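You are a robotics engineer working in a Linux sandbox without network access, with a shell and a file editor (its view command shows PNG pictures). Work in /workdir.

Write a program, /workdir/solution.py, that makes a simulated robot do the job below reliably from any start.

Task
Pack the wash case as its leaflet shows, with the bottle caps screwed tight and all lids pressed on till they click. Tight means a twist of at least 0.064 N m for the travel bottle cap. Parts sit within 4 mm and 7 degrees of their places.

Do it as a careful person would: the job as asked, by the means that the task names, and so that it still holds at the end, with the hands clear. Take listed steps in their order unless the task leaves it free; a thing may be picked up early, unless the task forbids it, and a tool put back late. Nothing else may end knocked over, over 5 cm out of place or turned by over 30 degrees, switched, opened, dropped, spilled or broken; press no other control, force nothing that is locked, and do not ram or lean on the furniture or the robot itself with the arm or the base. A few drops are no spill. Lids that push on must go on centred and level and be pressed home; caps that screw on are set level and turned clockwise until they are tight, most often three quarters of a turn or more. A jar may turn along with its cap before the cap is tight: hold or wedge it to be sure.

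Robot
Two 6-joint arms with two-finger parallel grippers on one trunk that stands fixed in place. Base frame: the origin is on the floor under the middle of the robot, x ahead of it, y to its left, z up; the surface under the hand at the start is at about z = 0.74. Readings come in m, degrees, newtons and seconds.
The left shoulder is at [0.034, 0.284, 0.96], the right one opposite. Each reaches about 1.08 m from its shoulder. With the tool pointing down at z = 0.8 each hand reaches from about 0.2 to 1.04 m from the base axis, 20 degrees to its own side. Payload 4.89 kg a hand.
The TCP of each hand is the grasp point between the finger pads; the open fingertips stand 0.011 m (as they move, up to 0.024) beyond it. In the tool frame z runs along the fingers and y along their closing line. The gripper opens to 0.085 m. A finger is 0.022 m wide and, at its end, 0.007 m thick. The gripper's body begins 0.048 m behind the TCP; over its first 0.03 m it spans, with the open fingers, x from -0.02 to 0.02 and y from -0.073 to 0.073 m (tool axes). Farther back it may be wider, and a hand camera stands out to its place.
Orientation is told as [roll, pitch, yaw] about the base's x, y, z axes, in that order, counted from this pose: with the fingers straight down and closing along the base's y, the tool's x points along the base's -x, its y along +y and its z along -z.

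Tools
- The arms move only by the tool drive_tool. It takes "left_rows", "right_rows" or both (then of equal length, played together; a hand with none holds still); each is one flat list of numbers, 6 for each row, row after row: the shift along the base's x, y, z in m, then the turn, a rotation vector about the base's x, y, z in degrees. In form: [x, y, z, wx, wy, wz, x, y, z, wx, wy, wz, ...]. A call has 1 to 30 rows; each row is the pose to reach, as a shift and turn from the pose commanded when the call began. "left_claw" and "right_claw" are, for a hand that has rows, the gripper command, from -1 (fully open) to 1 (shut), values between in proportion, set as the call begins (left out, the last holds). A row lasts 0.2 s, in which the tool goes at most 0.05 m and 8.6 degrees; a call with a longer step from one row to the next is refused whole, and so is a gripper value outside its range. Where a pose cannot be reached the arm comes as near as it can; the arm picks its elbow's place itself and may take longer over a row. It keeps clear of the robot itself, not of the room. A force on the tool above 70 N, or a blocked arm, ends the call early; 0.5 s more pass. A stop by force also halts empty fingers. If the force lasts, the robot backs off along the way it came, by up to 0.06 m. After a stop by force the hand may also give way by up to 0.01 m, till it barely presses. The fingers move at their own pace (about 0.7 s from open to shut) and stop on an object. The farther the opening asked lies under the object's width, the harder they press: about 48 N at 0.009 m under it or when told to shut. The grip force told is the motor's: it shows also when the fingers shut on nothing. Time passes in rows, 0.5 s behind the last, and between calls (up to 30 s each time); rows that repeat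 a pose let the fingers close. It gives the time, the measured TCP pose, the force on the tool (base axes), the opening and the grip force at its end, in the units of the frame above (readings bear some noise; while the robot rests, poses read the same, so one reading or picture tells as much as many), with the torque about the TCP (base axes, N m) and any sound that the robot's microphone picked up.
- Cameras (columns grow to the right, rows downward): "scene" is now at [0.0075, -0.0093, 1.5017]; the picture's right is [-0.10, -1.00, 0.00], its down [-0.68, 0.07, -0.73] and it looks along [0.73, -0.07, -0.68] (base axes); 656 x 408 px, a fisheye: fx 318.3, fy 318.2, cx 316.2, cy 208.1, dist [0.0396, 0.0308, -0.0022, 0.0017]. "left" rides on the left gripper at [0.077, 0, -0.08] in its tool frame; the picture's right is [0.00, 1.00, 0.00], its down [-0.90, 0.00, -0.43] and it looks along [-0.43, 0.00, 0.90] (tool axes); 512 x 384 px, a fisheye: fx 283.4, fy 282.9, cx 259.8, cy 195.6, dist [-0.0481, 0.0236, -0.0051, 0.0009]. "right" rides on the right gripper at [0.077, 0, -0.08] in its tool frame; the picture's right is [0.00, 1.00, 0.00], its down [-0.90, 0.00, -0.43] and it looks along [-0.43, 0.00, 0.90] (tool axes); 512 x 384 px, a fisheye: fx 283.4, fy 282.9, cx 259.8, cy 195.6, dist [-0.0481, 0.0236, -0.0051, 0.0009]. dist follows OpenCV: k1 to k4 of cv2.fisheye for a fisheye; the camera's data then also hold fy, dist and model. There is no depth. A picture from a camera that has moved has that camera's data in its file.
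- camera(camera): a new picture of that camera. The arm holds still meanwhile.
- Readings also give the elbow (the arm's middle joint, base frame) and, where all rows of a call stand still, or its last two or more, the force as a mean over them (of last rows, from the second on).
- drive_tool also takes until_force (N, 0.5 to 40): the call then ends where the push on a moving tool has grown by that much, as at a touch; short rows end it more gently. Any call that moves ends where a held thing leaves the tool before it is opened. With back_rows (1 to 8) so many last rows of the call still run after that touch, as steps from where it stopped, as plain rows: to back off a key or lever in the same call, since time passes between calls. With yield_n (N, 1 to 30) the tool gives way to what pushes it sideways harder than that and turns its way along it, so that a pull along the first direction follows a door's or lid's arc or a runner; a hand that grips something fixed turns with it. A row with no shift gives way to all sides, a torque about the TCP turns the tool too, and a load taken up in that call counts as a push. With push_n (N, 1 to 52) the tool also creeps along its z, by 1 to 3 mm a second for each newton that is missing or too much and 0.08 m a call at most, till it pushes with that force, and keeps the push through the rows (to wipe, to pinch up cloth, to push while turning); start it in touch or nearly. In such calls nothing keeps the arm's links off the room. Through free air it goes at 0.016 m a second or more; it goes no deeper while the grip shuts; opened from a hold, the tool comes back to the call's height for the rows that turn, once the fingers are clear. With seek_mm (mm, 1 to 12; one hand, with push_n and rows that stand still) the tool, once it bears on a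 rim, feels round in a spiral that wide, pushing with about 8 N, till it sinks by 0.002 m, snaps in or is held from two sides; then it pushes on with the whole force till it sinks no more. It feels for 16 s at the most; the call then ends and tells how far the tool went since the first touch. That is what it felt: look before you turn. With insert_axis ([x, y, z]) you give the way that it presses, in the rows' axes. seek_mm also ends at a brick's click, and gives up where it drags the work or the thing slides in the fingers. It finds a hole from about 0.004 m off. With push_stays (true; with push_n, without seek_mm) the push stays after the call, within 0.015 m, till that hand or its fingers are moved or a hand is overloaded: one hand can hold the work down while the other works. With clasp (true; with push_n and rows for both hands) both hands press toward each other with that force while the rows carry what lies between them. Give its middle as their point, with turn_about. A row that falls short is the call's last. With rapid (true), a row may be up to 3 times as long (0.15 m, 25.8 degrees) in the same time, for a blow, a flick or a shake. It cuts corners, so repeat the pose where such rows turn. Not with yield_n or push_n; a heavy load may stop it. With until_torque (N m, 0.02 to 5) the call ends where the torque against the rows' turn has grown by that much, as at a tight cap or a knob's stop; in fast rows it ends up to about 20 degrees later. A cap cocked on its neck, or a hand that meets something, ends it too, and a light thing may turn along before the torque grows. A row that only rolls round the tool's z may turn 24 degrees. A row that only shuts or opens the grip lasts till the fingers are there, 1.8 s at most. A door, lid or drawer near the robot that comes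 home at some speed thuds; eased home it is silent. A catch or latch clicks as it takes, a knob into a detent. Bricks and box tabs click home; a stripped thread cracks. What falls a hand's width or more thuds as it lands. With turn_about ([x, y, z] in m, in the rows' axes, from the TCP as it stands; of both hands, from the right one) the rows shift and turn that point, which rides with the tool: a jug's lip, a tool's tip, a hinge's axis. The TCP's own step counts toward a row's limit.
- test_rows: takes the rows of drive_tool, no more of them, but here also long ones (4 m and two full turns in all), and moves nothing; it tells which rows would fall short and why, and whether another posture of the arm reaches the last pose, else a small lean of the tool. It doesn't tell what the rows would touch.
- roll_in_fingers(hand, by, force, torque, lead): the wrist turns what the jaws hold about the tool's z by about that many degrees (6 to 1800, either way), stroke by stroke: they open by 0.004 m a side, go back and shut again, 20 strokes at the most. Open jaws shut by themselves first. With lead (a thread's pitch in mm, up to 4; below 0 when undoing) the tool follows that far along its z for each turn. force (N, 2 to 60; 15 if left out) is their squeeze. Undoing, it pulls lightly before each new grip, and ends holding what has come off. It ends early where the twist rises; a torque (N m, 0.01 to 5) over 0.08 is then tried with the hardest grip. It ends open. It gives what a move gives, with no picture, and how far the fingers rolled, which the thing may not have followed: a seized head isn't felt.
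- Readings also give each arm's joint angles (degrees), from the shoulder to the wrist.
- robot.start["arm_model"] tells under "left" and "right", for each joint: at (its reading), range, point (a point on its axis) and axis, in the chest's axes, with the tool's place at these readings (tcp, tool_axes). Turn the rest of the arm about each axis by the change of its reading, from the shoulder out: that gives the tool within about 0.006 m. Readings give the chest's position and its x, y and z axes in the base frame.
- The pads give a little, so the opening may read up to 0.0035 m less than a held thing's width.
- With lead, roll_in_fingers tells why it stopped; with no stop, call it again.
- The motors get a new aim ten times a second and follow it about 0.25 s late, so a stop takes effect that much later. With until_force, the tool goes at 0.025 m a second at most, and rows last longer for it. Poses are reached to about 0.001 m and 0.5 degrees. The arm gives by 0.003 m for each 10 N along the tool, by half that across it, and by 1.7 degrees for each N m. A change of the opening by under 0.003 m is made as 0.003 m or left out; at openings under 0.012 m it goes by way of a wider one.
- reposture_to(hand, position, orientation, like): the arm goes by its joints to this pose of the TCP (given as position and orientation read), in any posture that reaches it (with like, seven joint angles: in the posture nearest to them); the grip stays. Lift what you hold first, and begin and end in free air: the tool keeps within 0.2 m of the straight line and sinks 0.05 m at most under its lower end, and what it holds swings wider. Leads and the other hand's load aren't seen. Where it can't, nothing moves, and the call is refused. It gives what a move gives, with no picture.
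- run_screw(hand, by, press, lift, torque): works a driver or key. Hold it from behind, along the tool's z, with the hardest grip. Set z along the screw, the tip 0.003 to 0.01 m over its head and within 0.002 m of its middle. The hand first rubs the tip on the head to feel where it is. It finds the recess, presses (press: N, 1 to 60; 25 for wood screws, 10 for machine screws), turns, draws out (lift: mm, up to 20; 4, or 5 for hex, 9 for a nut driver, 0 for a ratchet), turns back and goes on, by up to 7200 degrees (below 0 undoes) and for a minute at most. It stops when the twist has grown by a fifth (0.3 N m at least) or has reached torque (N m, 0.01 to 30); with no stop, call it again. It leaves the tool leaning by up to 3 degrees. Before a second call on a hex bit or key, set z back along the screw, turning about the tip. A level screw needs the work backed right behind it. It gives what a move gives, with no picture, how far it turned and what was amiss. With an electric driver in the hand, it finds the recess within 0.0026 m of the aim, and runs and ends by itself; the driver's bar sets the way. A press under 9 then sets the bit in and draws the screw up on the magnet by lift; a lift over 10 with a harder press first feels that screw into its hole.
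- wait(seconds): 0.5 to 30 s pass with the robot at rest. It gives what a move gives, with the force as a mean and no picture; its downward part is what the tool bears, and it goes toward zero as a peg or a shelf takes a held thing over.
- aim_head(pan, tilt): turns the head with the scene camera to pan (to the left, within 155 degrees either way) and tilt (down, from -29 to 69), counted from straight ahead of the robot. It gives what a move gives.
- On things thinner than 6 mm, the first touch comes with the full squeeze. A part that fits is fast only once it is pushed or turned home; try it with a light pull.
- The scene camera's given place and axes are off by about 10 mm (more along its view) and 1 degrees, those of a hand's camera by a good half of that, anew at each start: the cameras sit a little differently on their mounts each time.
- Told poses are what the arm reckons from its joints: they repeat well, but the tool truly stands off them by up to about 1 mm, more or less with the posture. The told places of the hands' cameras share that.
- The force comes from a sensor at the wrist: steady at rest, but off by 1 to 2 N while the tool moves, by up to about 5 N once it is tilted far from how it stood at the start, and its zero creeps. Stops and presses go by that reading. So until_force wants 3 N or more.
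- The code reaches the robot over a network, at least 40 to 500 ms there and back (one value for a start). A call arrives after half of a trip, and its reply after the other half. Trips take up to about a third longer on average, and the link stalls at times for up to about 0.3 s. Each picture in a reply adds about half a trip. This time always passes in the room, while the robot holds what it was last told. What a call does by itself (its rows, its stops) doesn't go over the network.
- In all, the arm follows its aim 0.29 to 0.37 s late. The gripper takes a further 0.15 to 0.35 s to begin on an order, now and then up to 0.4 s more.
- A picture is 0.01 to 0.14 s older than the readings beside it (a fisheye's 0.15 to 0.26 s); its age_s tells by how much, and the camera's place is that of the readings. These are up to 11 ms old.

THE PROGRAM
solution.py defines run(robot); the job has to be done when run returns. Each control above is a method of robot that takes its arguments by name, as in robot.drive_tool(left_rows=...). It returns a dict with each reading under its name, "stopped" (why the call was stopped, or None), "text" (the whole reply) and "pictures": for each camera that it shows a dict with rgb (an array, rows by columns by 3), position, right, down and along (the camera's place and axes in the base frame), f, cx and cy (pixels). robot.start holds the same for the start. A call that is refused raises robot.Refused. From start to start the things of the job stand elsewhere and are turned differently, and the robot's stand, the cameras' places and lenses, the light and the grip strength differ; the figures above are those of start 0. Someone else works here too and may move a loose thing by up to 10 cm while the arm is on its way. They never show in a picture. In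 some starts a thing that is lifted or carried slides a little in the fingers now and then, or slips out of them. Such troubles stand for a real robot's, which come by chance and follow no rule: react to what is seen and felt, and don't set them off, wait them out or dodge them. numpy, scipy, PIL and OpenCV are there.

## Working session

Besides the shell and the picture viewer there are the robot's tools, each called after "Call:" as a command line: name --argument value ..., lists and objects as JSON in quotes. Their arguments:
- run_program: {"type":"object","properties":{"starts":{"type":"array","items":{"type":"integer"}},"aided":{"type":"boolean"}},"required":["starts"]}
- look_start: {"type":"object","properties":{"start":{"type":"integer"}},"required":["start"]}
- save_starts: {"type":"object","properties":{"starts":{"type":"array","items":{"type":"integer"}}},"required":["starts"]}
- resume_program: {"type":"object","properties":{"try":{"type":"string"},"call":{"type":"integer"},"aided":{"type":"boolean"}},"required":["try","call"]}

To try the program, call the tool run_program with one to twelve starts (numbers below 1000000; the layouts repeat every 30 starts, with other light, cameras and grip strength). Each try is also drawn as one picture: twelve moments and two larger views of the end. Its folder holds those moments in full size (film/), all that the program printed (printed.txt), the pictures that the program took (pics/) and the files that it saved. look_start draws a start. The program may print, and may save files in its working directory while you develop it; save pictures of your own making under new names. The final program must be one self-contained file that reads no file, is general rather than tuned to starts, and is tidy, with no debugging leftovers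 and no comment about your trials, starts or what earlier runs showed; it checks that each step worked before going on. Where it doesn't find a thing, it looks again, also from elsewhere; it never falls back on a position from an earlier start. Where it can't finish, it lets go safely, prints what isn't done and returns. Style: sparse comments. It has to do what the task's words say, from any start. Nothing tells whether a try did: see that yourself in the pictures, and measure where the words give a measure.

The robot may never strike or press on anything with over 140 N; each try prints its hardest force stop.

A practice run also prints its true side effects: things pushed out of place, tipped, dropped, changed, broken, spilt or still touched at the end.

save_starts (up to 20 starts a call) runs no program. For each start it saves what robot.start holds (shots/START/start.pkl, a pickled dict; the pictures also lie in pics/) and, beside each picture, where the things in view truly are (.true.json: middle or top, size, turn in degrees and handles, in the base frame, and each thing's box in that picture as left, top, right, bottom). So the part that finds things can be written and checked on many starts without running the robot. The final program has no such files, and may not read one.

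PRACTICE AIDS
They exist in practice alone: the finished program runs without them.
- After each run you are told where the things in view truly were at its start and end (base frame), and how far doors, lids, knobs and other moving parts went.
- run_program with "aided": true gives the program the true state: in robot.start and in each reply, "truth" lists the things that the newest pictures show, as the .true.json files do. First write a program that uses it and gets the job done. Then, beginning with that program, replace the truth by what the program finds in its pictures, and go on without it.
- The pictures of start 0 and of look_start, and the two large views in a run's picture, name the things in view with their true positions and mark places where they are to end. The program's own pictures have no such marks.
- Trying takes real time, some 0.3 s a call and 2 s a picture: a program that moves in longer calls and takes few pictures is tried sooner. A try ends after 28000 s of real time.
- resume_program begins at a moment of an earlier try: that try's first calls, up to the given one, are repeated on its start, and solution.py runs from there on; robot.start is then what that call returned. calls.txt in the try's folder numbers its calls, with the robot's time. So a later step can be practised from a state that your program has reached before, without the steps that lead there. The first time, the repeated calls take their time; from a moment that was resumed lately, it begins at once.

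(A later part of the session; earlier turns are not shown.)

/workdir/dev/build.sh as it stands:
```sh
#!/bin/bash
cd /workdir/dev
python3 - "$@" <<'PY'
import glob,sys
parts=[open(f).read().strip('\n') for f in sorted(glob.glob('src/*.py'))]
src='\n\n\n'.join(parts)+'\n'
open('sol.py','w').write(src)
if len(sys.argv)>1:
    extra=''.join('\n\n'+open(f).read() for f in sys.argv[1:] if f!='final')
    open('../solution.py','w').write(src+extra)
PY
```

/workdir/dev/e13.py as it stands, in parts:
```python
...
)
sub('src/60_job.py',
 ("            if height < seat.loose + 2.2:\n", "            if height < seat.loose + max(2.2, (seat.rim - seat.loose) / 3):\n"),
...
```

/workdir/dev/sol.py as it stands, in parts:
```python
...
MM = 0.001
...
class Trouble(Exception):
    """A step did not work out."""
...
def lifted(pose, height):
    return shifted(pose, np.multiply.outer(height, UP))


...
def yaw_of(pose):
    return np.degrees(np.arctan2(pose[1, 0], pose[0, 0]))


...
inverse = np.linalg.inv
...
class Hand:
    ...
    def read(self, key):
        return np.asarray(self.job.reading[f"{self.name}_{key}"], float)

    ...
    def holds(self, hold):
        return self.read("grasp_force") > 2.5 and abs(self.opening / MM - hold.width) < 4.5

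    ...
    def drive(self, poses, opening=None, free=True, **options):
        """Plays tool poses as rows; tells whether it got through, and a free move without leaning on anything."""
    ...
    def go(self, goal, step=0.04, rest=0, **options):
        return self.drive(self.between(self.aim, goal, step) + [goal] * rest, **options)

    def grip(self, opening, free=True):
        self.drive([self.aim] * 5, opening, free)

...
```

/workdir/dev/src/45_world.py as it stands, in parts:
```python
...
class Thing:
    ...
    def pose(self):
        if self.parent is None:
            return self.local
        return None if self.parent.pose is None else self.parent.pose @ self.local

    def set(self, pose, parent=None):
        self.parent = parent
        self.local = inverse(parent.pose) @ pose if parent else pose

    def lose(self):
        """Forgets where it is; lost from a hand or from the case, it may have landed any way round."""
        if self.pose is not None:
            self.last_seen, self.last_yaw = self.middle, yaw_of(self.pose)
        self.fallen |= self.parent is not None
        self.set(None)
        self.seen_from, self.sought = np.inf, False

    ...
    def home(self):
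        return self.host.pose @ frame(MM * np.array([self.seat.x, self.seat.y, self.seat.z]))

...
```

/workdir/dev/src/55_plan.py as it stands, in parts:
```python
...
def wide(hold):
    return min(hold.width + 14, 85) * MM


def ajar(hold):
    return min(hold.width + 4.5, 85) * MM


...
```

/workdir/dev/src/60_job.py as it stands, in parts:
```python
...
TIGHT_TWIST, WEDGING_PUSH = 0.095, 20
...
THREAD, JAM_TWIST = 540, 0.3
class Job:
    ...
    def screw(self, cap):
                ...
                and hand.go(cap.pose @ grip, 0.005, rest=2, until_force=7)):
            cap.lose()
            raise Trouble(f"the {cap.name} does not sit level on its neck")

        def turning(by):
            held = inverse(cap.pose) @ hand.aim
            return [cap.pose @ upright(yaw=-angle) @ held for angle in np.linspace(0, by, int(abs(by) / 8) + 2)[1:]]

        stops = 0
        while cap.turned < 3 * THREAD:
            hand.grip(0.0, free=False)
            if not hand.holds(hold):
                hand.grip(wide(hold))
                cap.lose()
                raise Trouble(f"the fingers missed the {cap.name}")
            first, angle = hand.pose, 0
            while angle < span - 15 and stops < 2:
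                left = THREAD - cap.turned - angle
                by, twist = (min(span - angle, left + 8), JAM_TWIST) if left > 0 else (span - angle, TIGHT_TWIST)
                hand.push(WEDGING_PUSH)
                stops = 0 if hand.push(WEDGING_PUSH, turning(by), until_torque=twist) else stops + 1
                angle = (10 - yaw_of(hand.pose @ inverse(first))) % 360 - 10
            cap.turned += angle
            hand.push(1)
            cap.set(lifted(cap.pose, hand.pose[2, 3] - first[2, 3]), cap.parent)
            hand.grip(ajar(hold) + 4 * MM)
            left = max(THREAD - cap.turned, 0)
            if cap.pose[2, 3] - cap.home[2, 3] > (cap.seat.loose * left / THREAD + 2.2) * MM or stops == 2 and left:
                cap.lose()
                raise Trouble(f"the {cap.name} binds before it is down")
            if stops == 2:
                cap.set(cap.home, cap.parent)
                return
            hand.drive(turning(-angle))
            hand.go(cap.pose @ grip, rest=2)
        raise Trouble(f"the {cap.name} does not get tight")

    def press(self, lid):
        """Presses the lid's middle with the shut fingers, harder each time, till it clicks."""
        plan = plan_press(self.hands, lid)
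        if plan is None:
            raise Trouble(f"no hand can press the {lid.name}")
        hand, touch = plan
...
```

```bash
cd /workdir/dev; python3 - <<'E'
p='src/60_job.py'
s=open(p).read()
a=s.index("        stops = 0\n        while cap.turned < 3 * THREAD:")
b=s.index("        raise Trouble(f\"the {cap.name} does not get tight\")")
new='''        stops = 0
        for _ in range(16):
            hand.grip(0.0, free=False)
            if not hand.holds(hold):
                hand.grip(wide(hold))
                cap.lose()
                raise Trouble(f"the fingers missed the {cap.name}")
            first, angle, light = hand.pose, 0, min(WEDGING_PUSH, 0.45 * float(hand.read("grasp_force")))
            while angle < span - 15 and stops < 2:
                left = THREAD - cap.turned - angle
                by, push, twist = ((min(span - angle, left + 8), light, JAM_TWIST) if left > 0
                                   else (span - angle, WEDGING_PUSH, TIGHT_TWIST))
                hand.push(push)
                stops = 0 if hand.push(push, turning(by), until_torque=twist) else stops + 1
                angle = (10 - yaw_of(hand.pose @ inverse(first))) % 360 - 10
                # Fingers that have crept down the cap may be turning the bottle instead.
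                if (cap.home @ grip)[2, 3] - hand.pose[2, 3] > 4.5 * MM:
                    stops = 0
                    break
            cap.turned += angle
            hand.push(1)
            left = max(THREAD - cap.turned, 0)
            due = cap.home[2, 3] + cap.seat.loose * MM * left / THREAD
            cap.set(lifted(cap.pose, max(hand.pose[2, 3] - first[2, 3], due - cap.pose[2, 3])), cap.parent)
            hand.grip(ajar(hold) + 4 * MM)
            if cap.pose[2, 3] > due + 2.2 * MM or stops == 2 and left:
                cap.lose()
                raise Trouble(f"the {cap.name} binds before it is down")
            if stops == 2:
                cap.set(cap.home, cap.parent)
                return
            hand.drive(turning(-angle))
            hand.go(cap.pose @ grip, rest=2)
'''
open(p,'w').write(s[:a]+new+s[b:])
E
grep -n "turned" src/*.py; grep -n "def plan_stroke" -A32 src/55_plan.py; grep -n "def home" -B2 -A22 src/45_world.py; cat t27.py
```

```text
src/10_base.py:69:    """The pose shifted along, and turned in its place about, the base's axes."""
src/45_world.py:26:            turned = cv2.warpAffine(wood, cv2.getRotationMatrix2D(middle, -yaw, 1), wood.shape[::-1])
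src/45_world.py:27:            held = cv2.blur(turned, tuple(size[::-1]), borderType=cv2.BORDER_CONSTANT)
src/45_world.py:76:        self.seen_from, self.turned = np.inf, 0.0
src/60_job.py:210:        part.last_seen, part.rest, part.turned = part.middle, grip.rest, 0.0
src/60_job.py:379:                left = THREAD - cap.turned - angle
src/60_job.py:389:            cap.turned += angle
src/60_job.py:391:            left = max(THREAD - cap.turned, 0)
90:def plan_stroke(hands, cap):
91-    """A hand, its tilt, and the tool yaws from and to which it can turn the cap in one go."""
92-    hold = CAP.holds[0]
93-    best, least = None, np.inf
94-    for tilt in TILTS[:9]:
95-        for hand in hands:
96-            poses = cap.pose @ YAWS[::-1] @ grasp(hold, 0, tilt)
97-            cost = hand.job.world.crowding(hand, poses, ajar(hold) + 4 * MM, ignore=cap)
98-            wrists = posture(hand.side, poses).wrist
99-            for first in np.flatnonzero(work_cost(hand, poses, wide(hold), ignore=cap) < 12):
100-                order = np.roll(np.arange(len(poses)), -first)
101-                going = (cost[order[1:]] < 6) & (np.abs(np.diff(wrists[order])) < 40)
102-                steps = np.argmin(np.r_[going, False])
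103-                total = (tilt / 10) ** 2 + 120 / max(steps, 1) + 0.7 * hand.parked + cost[order[:steps + 1]].mean()
104-                if steps >= 4 and total < least:
105-                    best, least = (hand, inverse(cap.pose) @ poses[first], 10 * steps), total
106-        if least < 6:
107-            break
108-    return best
109-
110-
111-def plan_press(hands, lid):
112-    """A hand, and its pose with the edge of the shut fingertips on the middle of the lid."""
113-    best, least = None, np.inf
114-    for tilt in TILTS[:17]:
115-        for hand in hands:
116-            cost = (tilt / 10) ** 2 + 1.5 * hand.parked
117-            if cost < least:
118-                edge = frame((11 * MM * np.sign(tilt), 0, -tip_reach(0)))
119-                poses = YAWS @ tool_pose((0, 0, lid.kind.height), 0, tilt) @ edge
120-                cost += work_cost(hand, lid.pose @ poses, 0.0, ignore=lid)
121-                if cost.min() < least:
122-                    best, least = (hand, poses[cost.argmin()]), cost.min()
100-
101-    @property
102:    def home(self):
103-        return self.host.pose @ frame(MM * np.array([self.seat.x, self.seat.y, self.seat.z]))
104-
105-    @property
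106-    def set_in(self):
107-        """Its pose when it has been put in its place but is not fastened yet."""
108-        return lifted(self.home, bool(self.seat.fasten) * self.seat.loose * MM)
109-
110-    def recentre(self):
111-        """Drops the offsets from their seats that fits gave it and its host, as these hold the case's error too."""
112-        if self.host:
113-            self.local[:2, 3] = MM * self.seat.x, MM * self.seat.y
114-            self.host.recentre()
115-
116-    def stands_on(self, other):
117-        return isinstance(self.parent, Thing) and (self.parent is other or self.parent.stands_on(other))
118-
119-    @property
120-    def floor(self):
121-        """The height under which the tray hides it."""
122-        return TABLE + CASE.height + 0.5 * MM if isinstance(self.parent, Thing) else 0.0
123-
124-    def distance(self, points):
# soap against its dish, from a saved picture of an unaided try
import sys,json,glob
from sol import *
def check(run,n,dish,yaw):
    f=glob.glob(f'/workdir/runs/{run}/pics/{n:03d}_*.png')[0]
    pic=json.load(open(f[:-4]+'.json'));pic['rgb']=cv2.imread(f)[...,::-1].copy()
    v=View(pic);none=np.zeros(v.labels.shape,np.uint8)
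    d=upright(*dish,TABLE+.026,yaw);s=lifted(d,.005)
    g=np.array([8,8,0,0,0,5.])
    s=fit(SOAP,s,[v],[none],g,floor=TABLE+.036,reach=14)
    d=fit(DISH,d,[v],[v.cover([put(s.pose,SOAP.points)],2)],g,floor=TABLE+.0345,reach=14)
    r=inverse(d.pose)@s.pose
    print(run,n,'soap off mm',np.round(r[:2,3]*1e3,1),'yaw',round(yaw_of(r),1),'shares',round(s.share,2),round(d.share,2))
if __name__=='__main__':
    a=sys.argv[1:];check(a[0],int(a[1]),(float(a[2]),float(a[3])),float(a[4]))
```

```bash
cd /workdir/runs; ls 049_start3002/pics/*.png | tail -22 | xargs -n1 basename | tr '\n' ' '; echo; ls 049_start3010/pics/*.png | tail -22 | xargs -n1 basename | tr '\n' ' '; cat ../dev/raw.py
```

```text
441_right.png 444_right.png 446_right.png 448_right.png 456_right.png 458_right.png 462_right.png 465_right.png 468_right.png 470_right.png 473_right.png 479_right.png 490_right.png 492_right.png 500_right.png 502_right.png 505_right.png 508_right.png 510_right.png 514_right.png 522_right.png 524_right.png 
480_right.png 483_right.png 485_right.png 488_right.png 497_right.png 499_right.png 501_right.png 504_right.png 507_right.png 509_right.png 512_right.png 518_right.png 529_right.png 531_right.png 540_right.png 542_right.png 545_right.png 548_right.png 550_right.png 554_right.png 562_right.png 566_left.png import sys,cv2,glob,numpy as np
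r=sys.argv[1];ims=[]
for a in sys.argv[2:]:
    f=glob.glob(f'/workdir/runs/{r}/pics/{int(a):03d}_*.png')[0];im=cv2.imread(f)
    im=np.uint8(np.clip(im*1.4,0,255));cv2.putText(im,a,(4,16),0,.6,(0,255,255),2);ims.append(im)
cols=3;H,W=ims[0].shape[:2];rows=(len(ims)+cols-1)//cols;o=np.zeros((H*rows,W*cols,3),np.uint8)
for k,i in enumerate(ims):o[k//cols*H:k//cols*H+H,k%cols*W:k%cols*W+W]=i[:H,:W]
cv2.imwrite('/workdir/pics/m.png',o)
```

```bash
cd /workdir/dev; python3 raw.py 049_start3002 456 458 490 492 500 514; cp ../pics/m.png ../pics/m1.png; python3 raw.py 049_start3010 497 499 529 531 540 554
```

```text
(no output)
```

View /workdir/pics/m1.png

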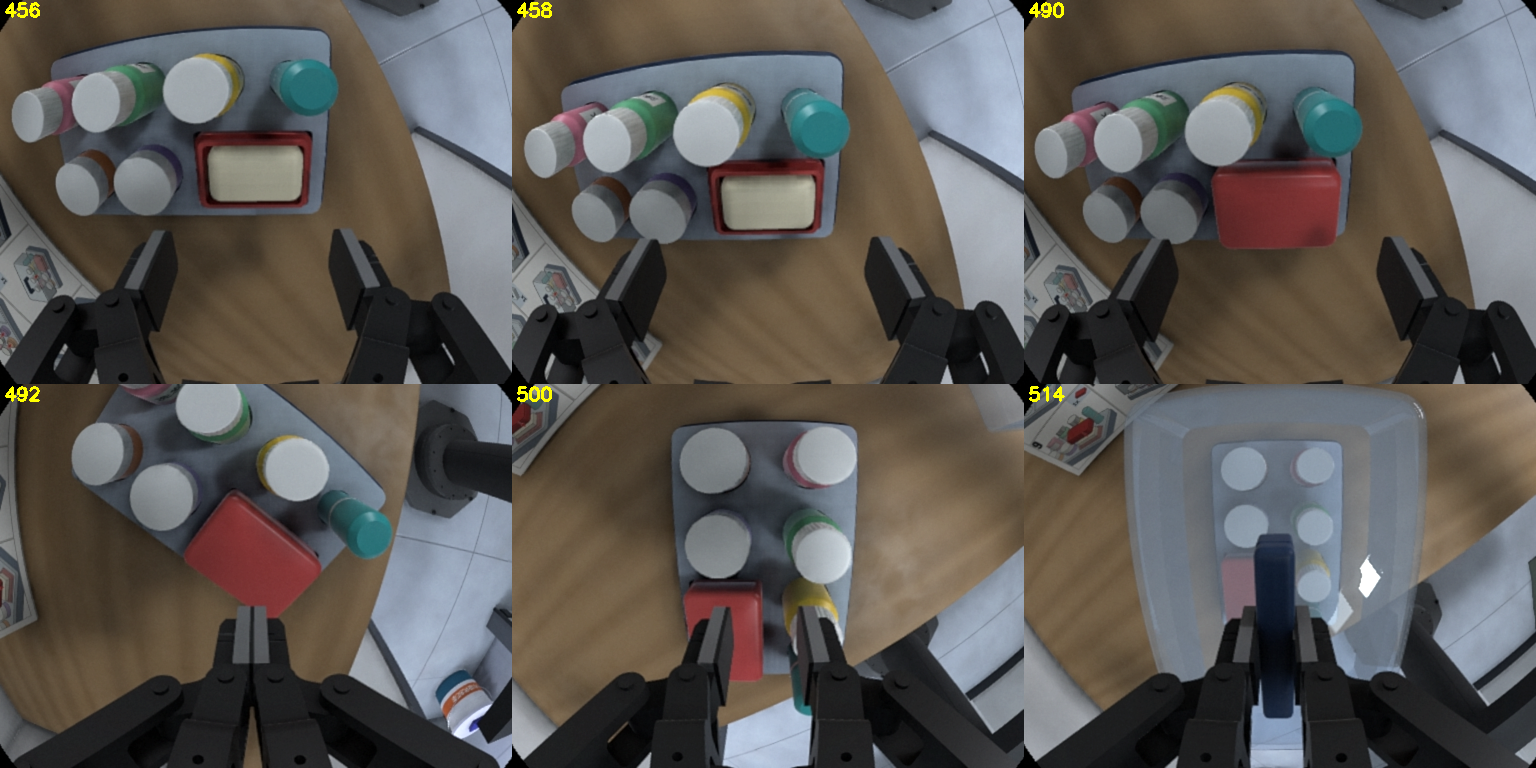

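View /workdir/pics/m.png

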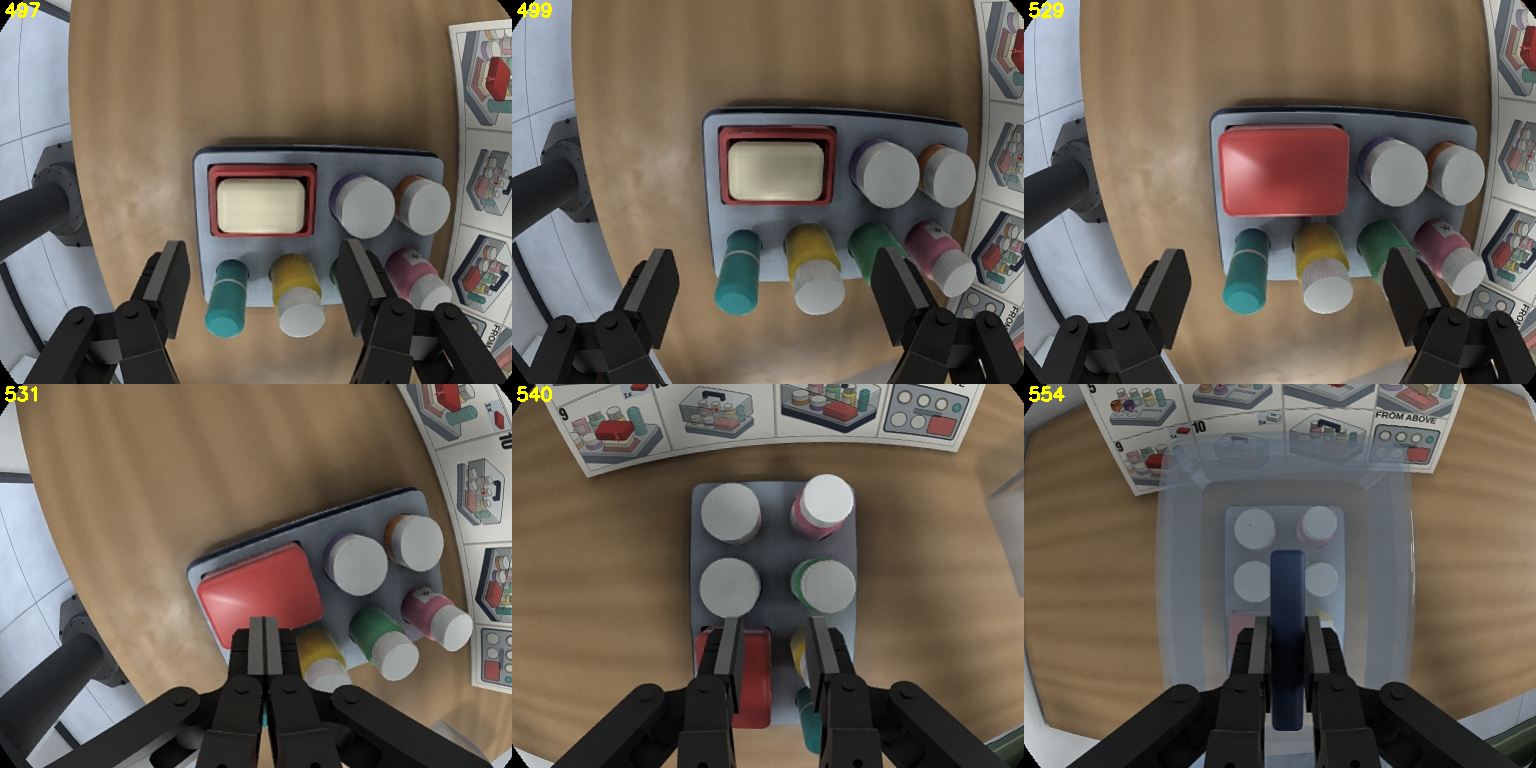

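```bash
cd /workdir/dev; echo '{"until": "toothbrush tube"}' > cfg.json; ./build.sh x_debug.py; awk 'length>120' sol.py
```

```text
(no output)
```

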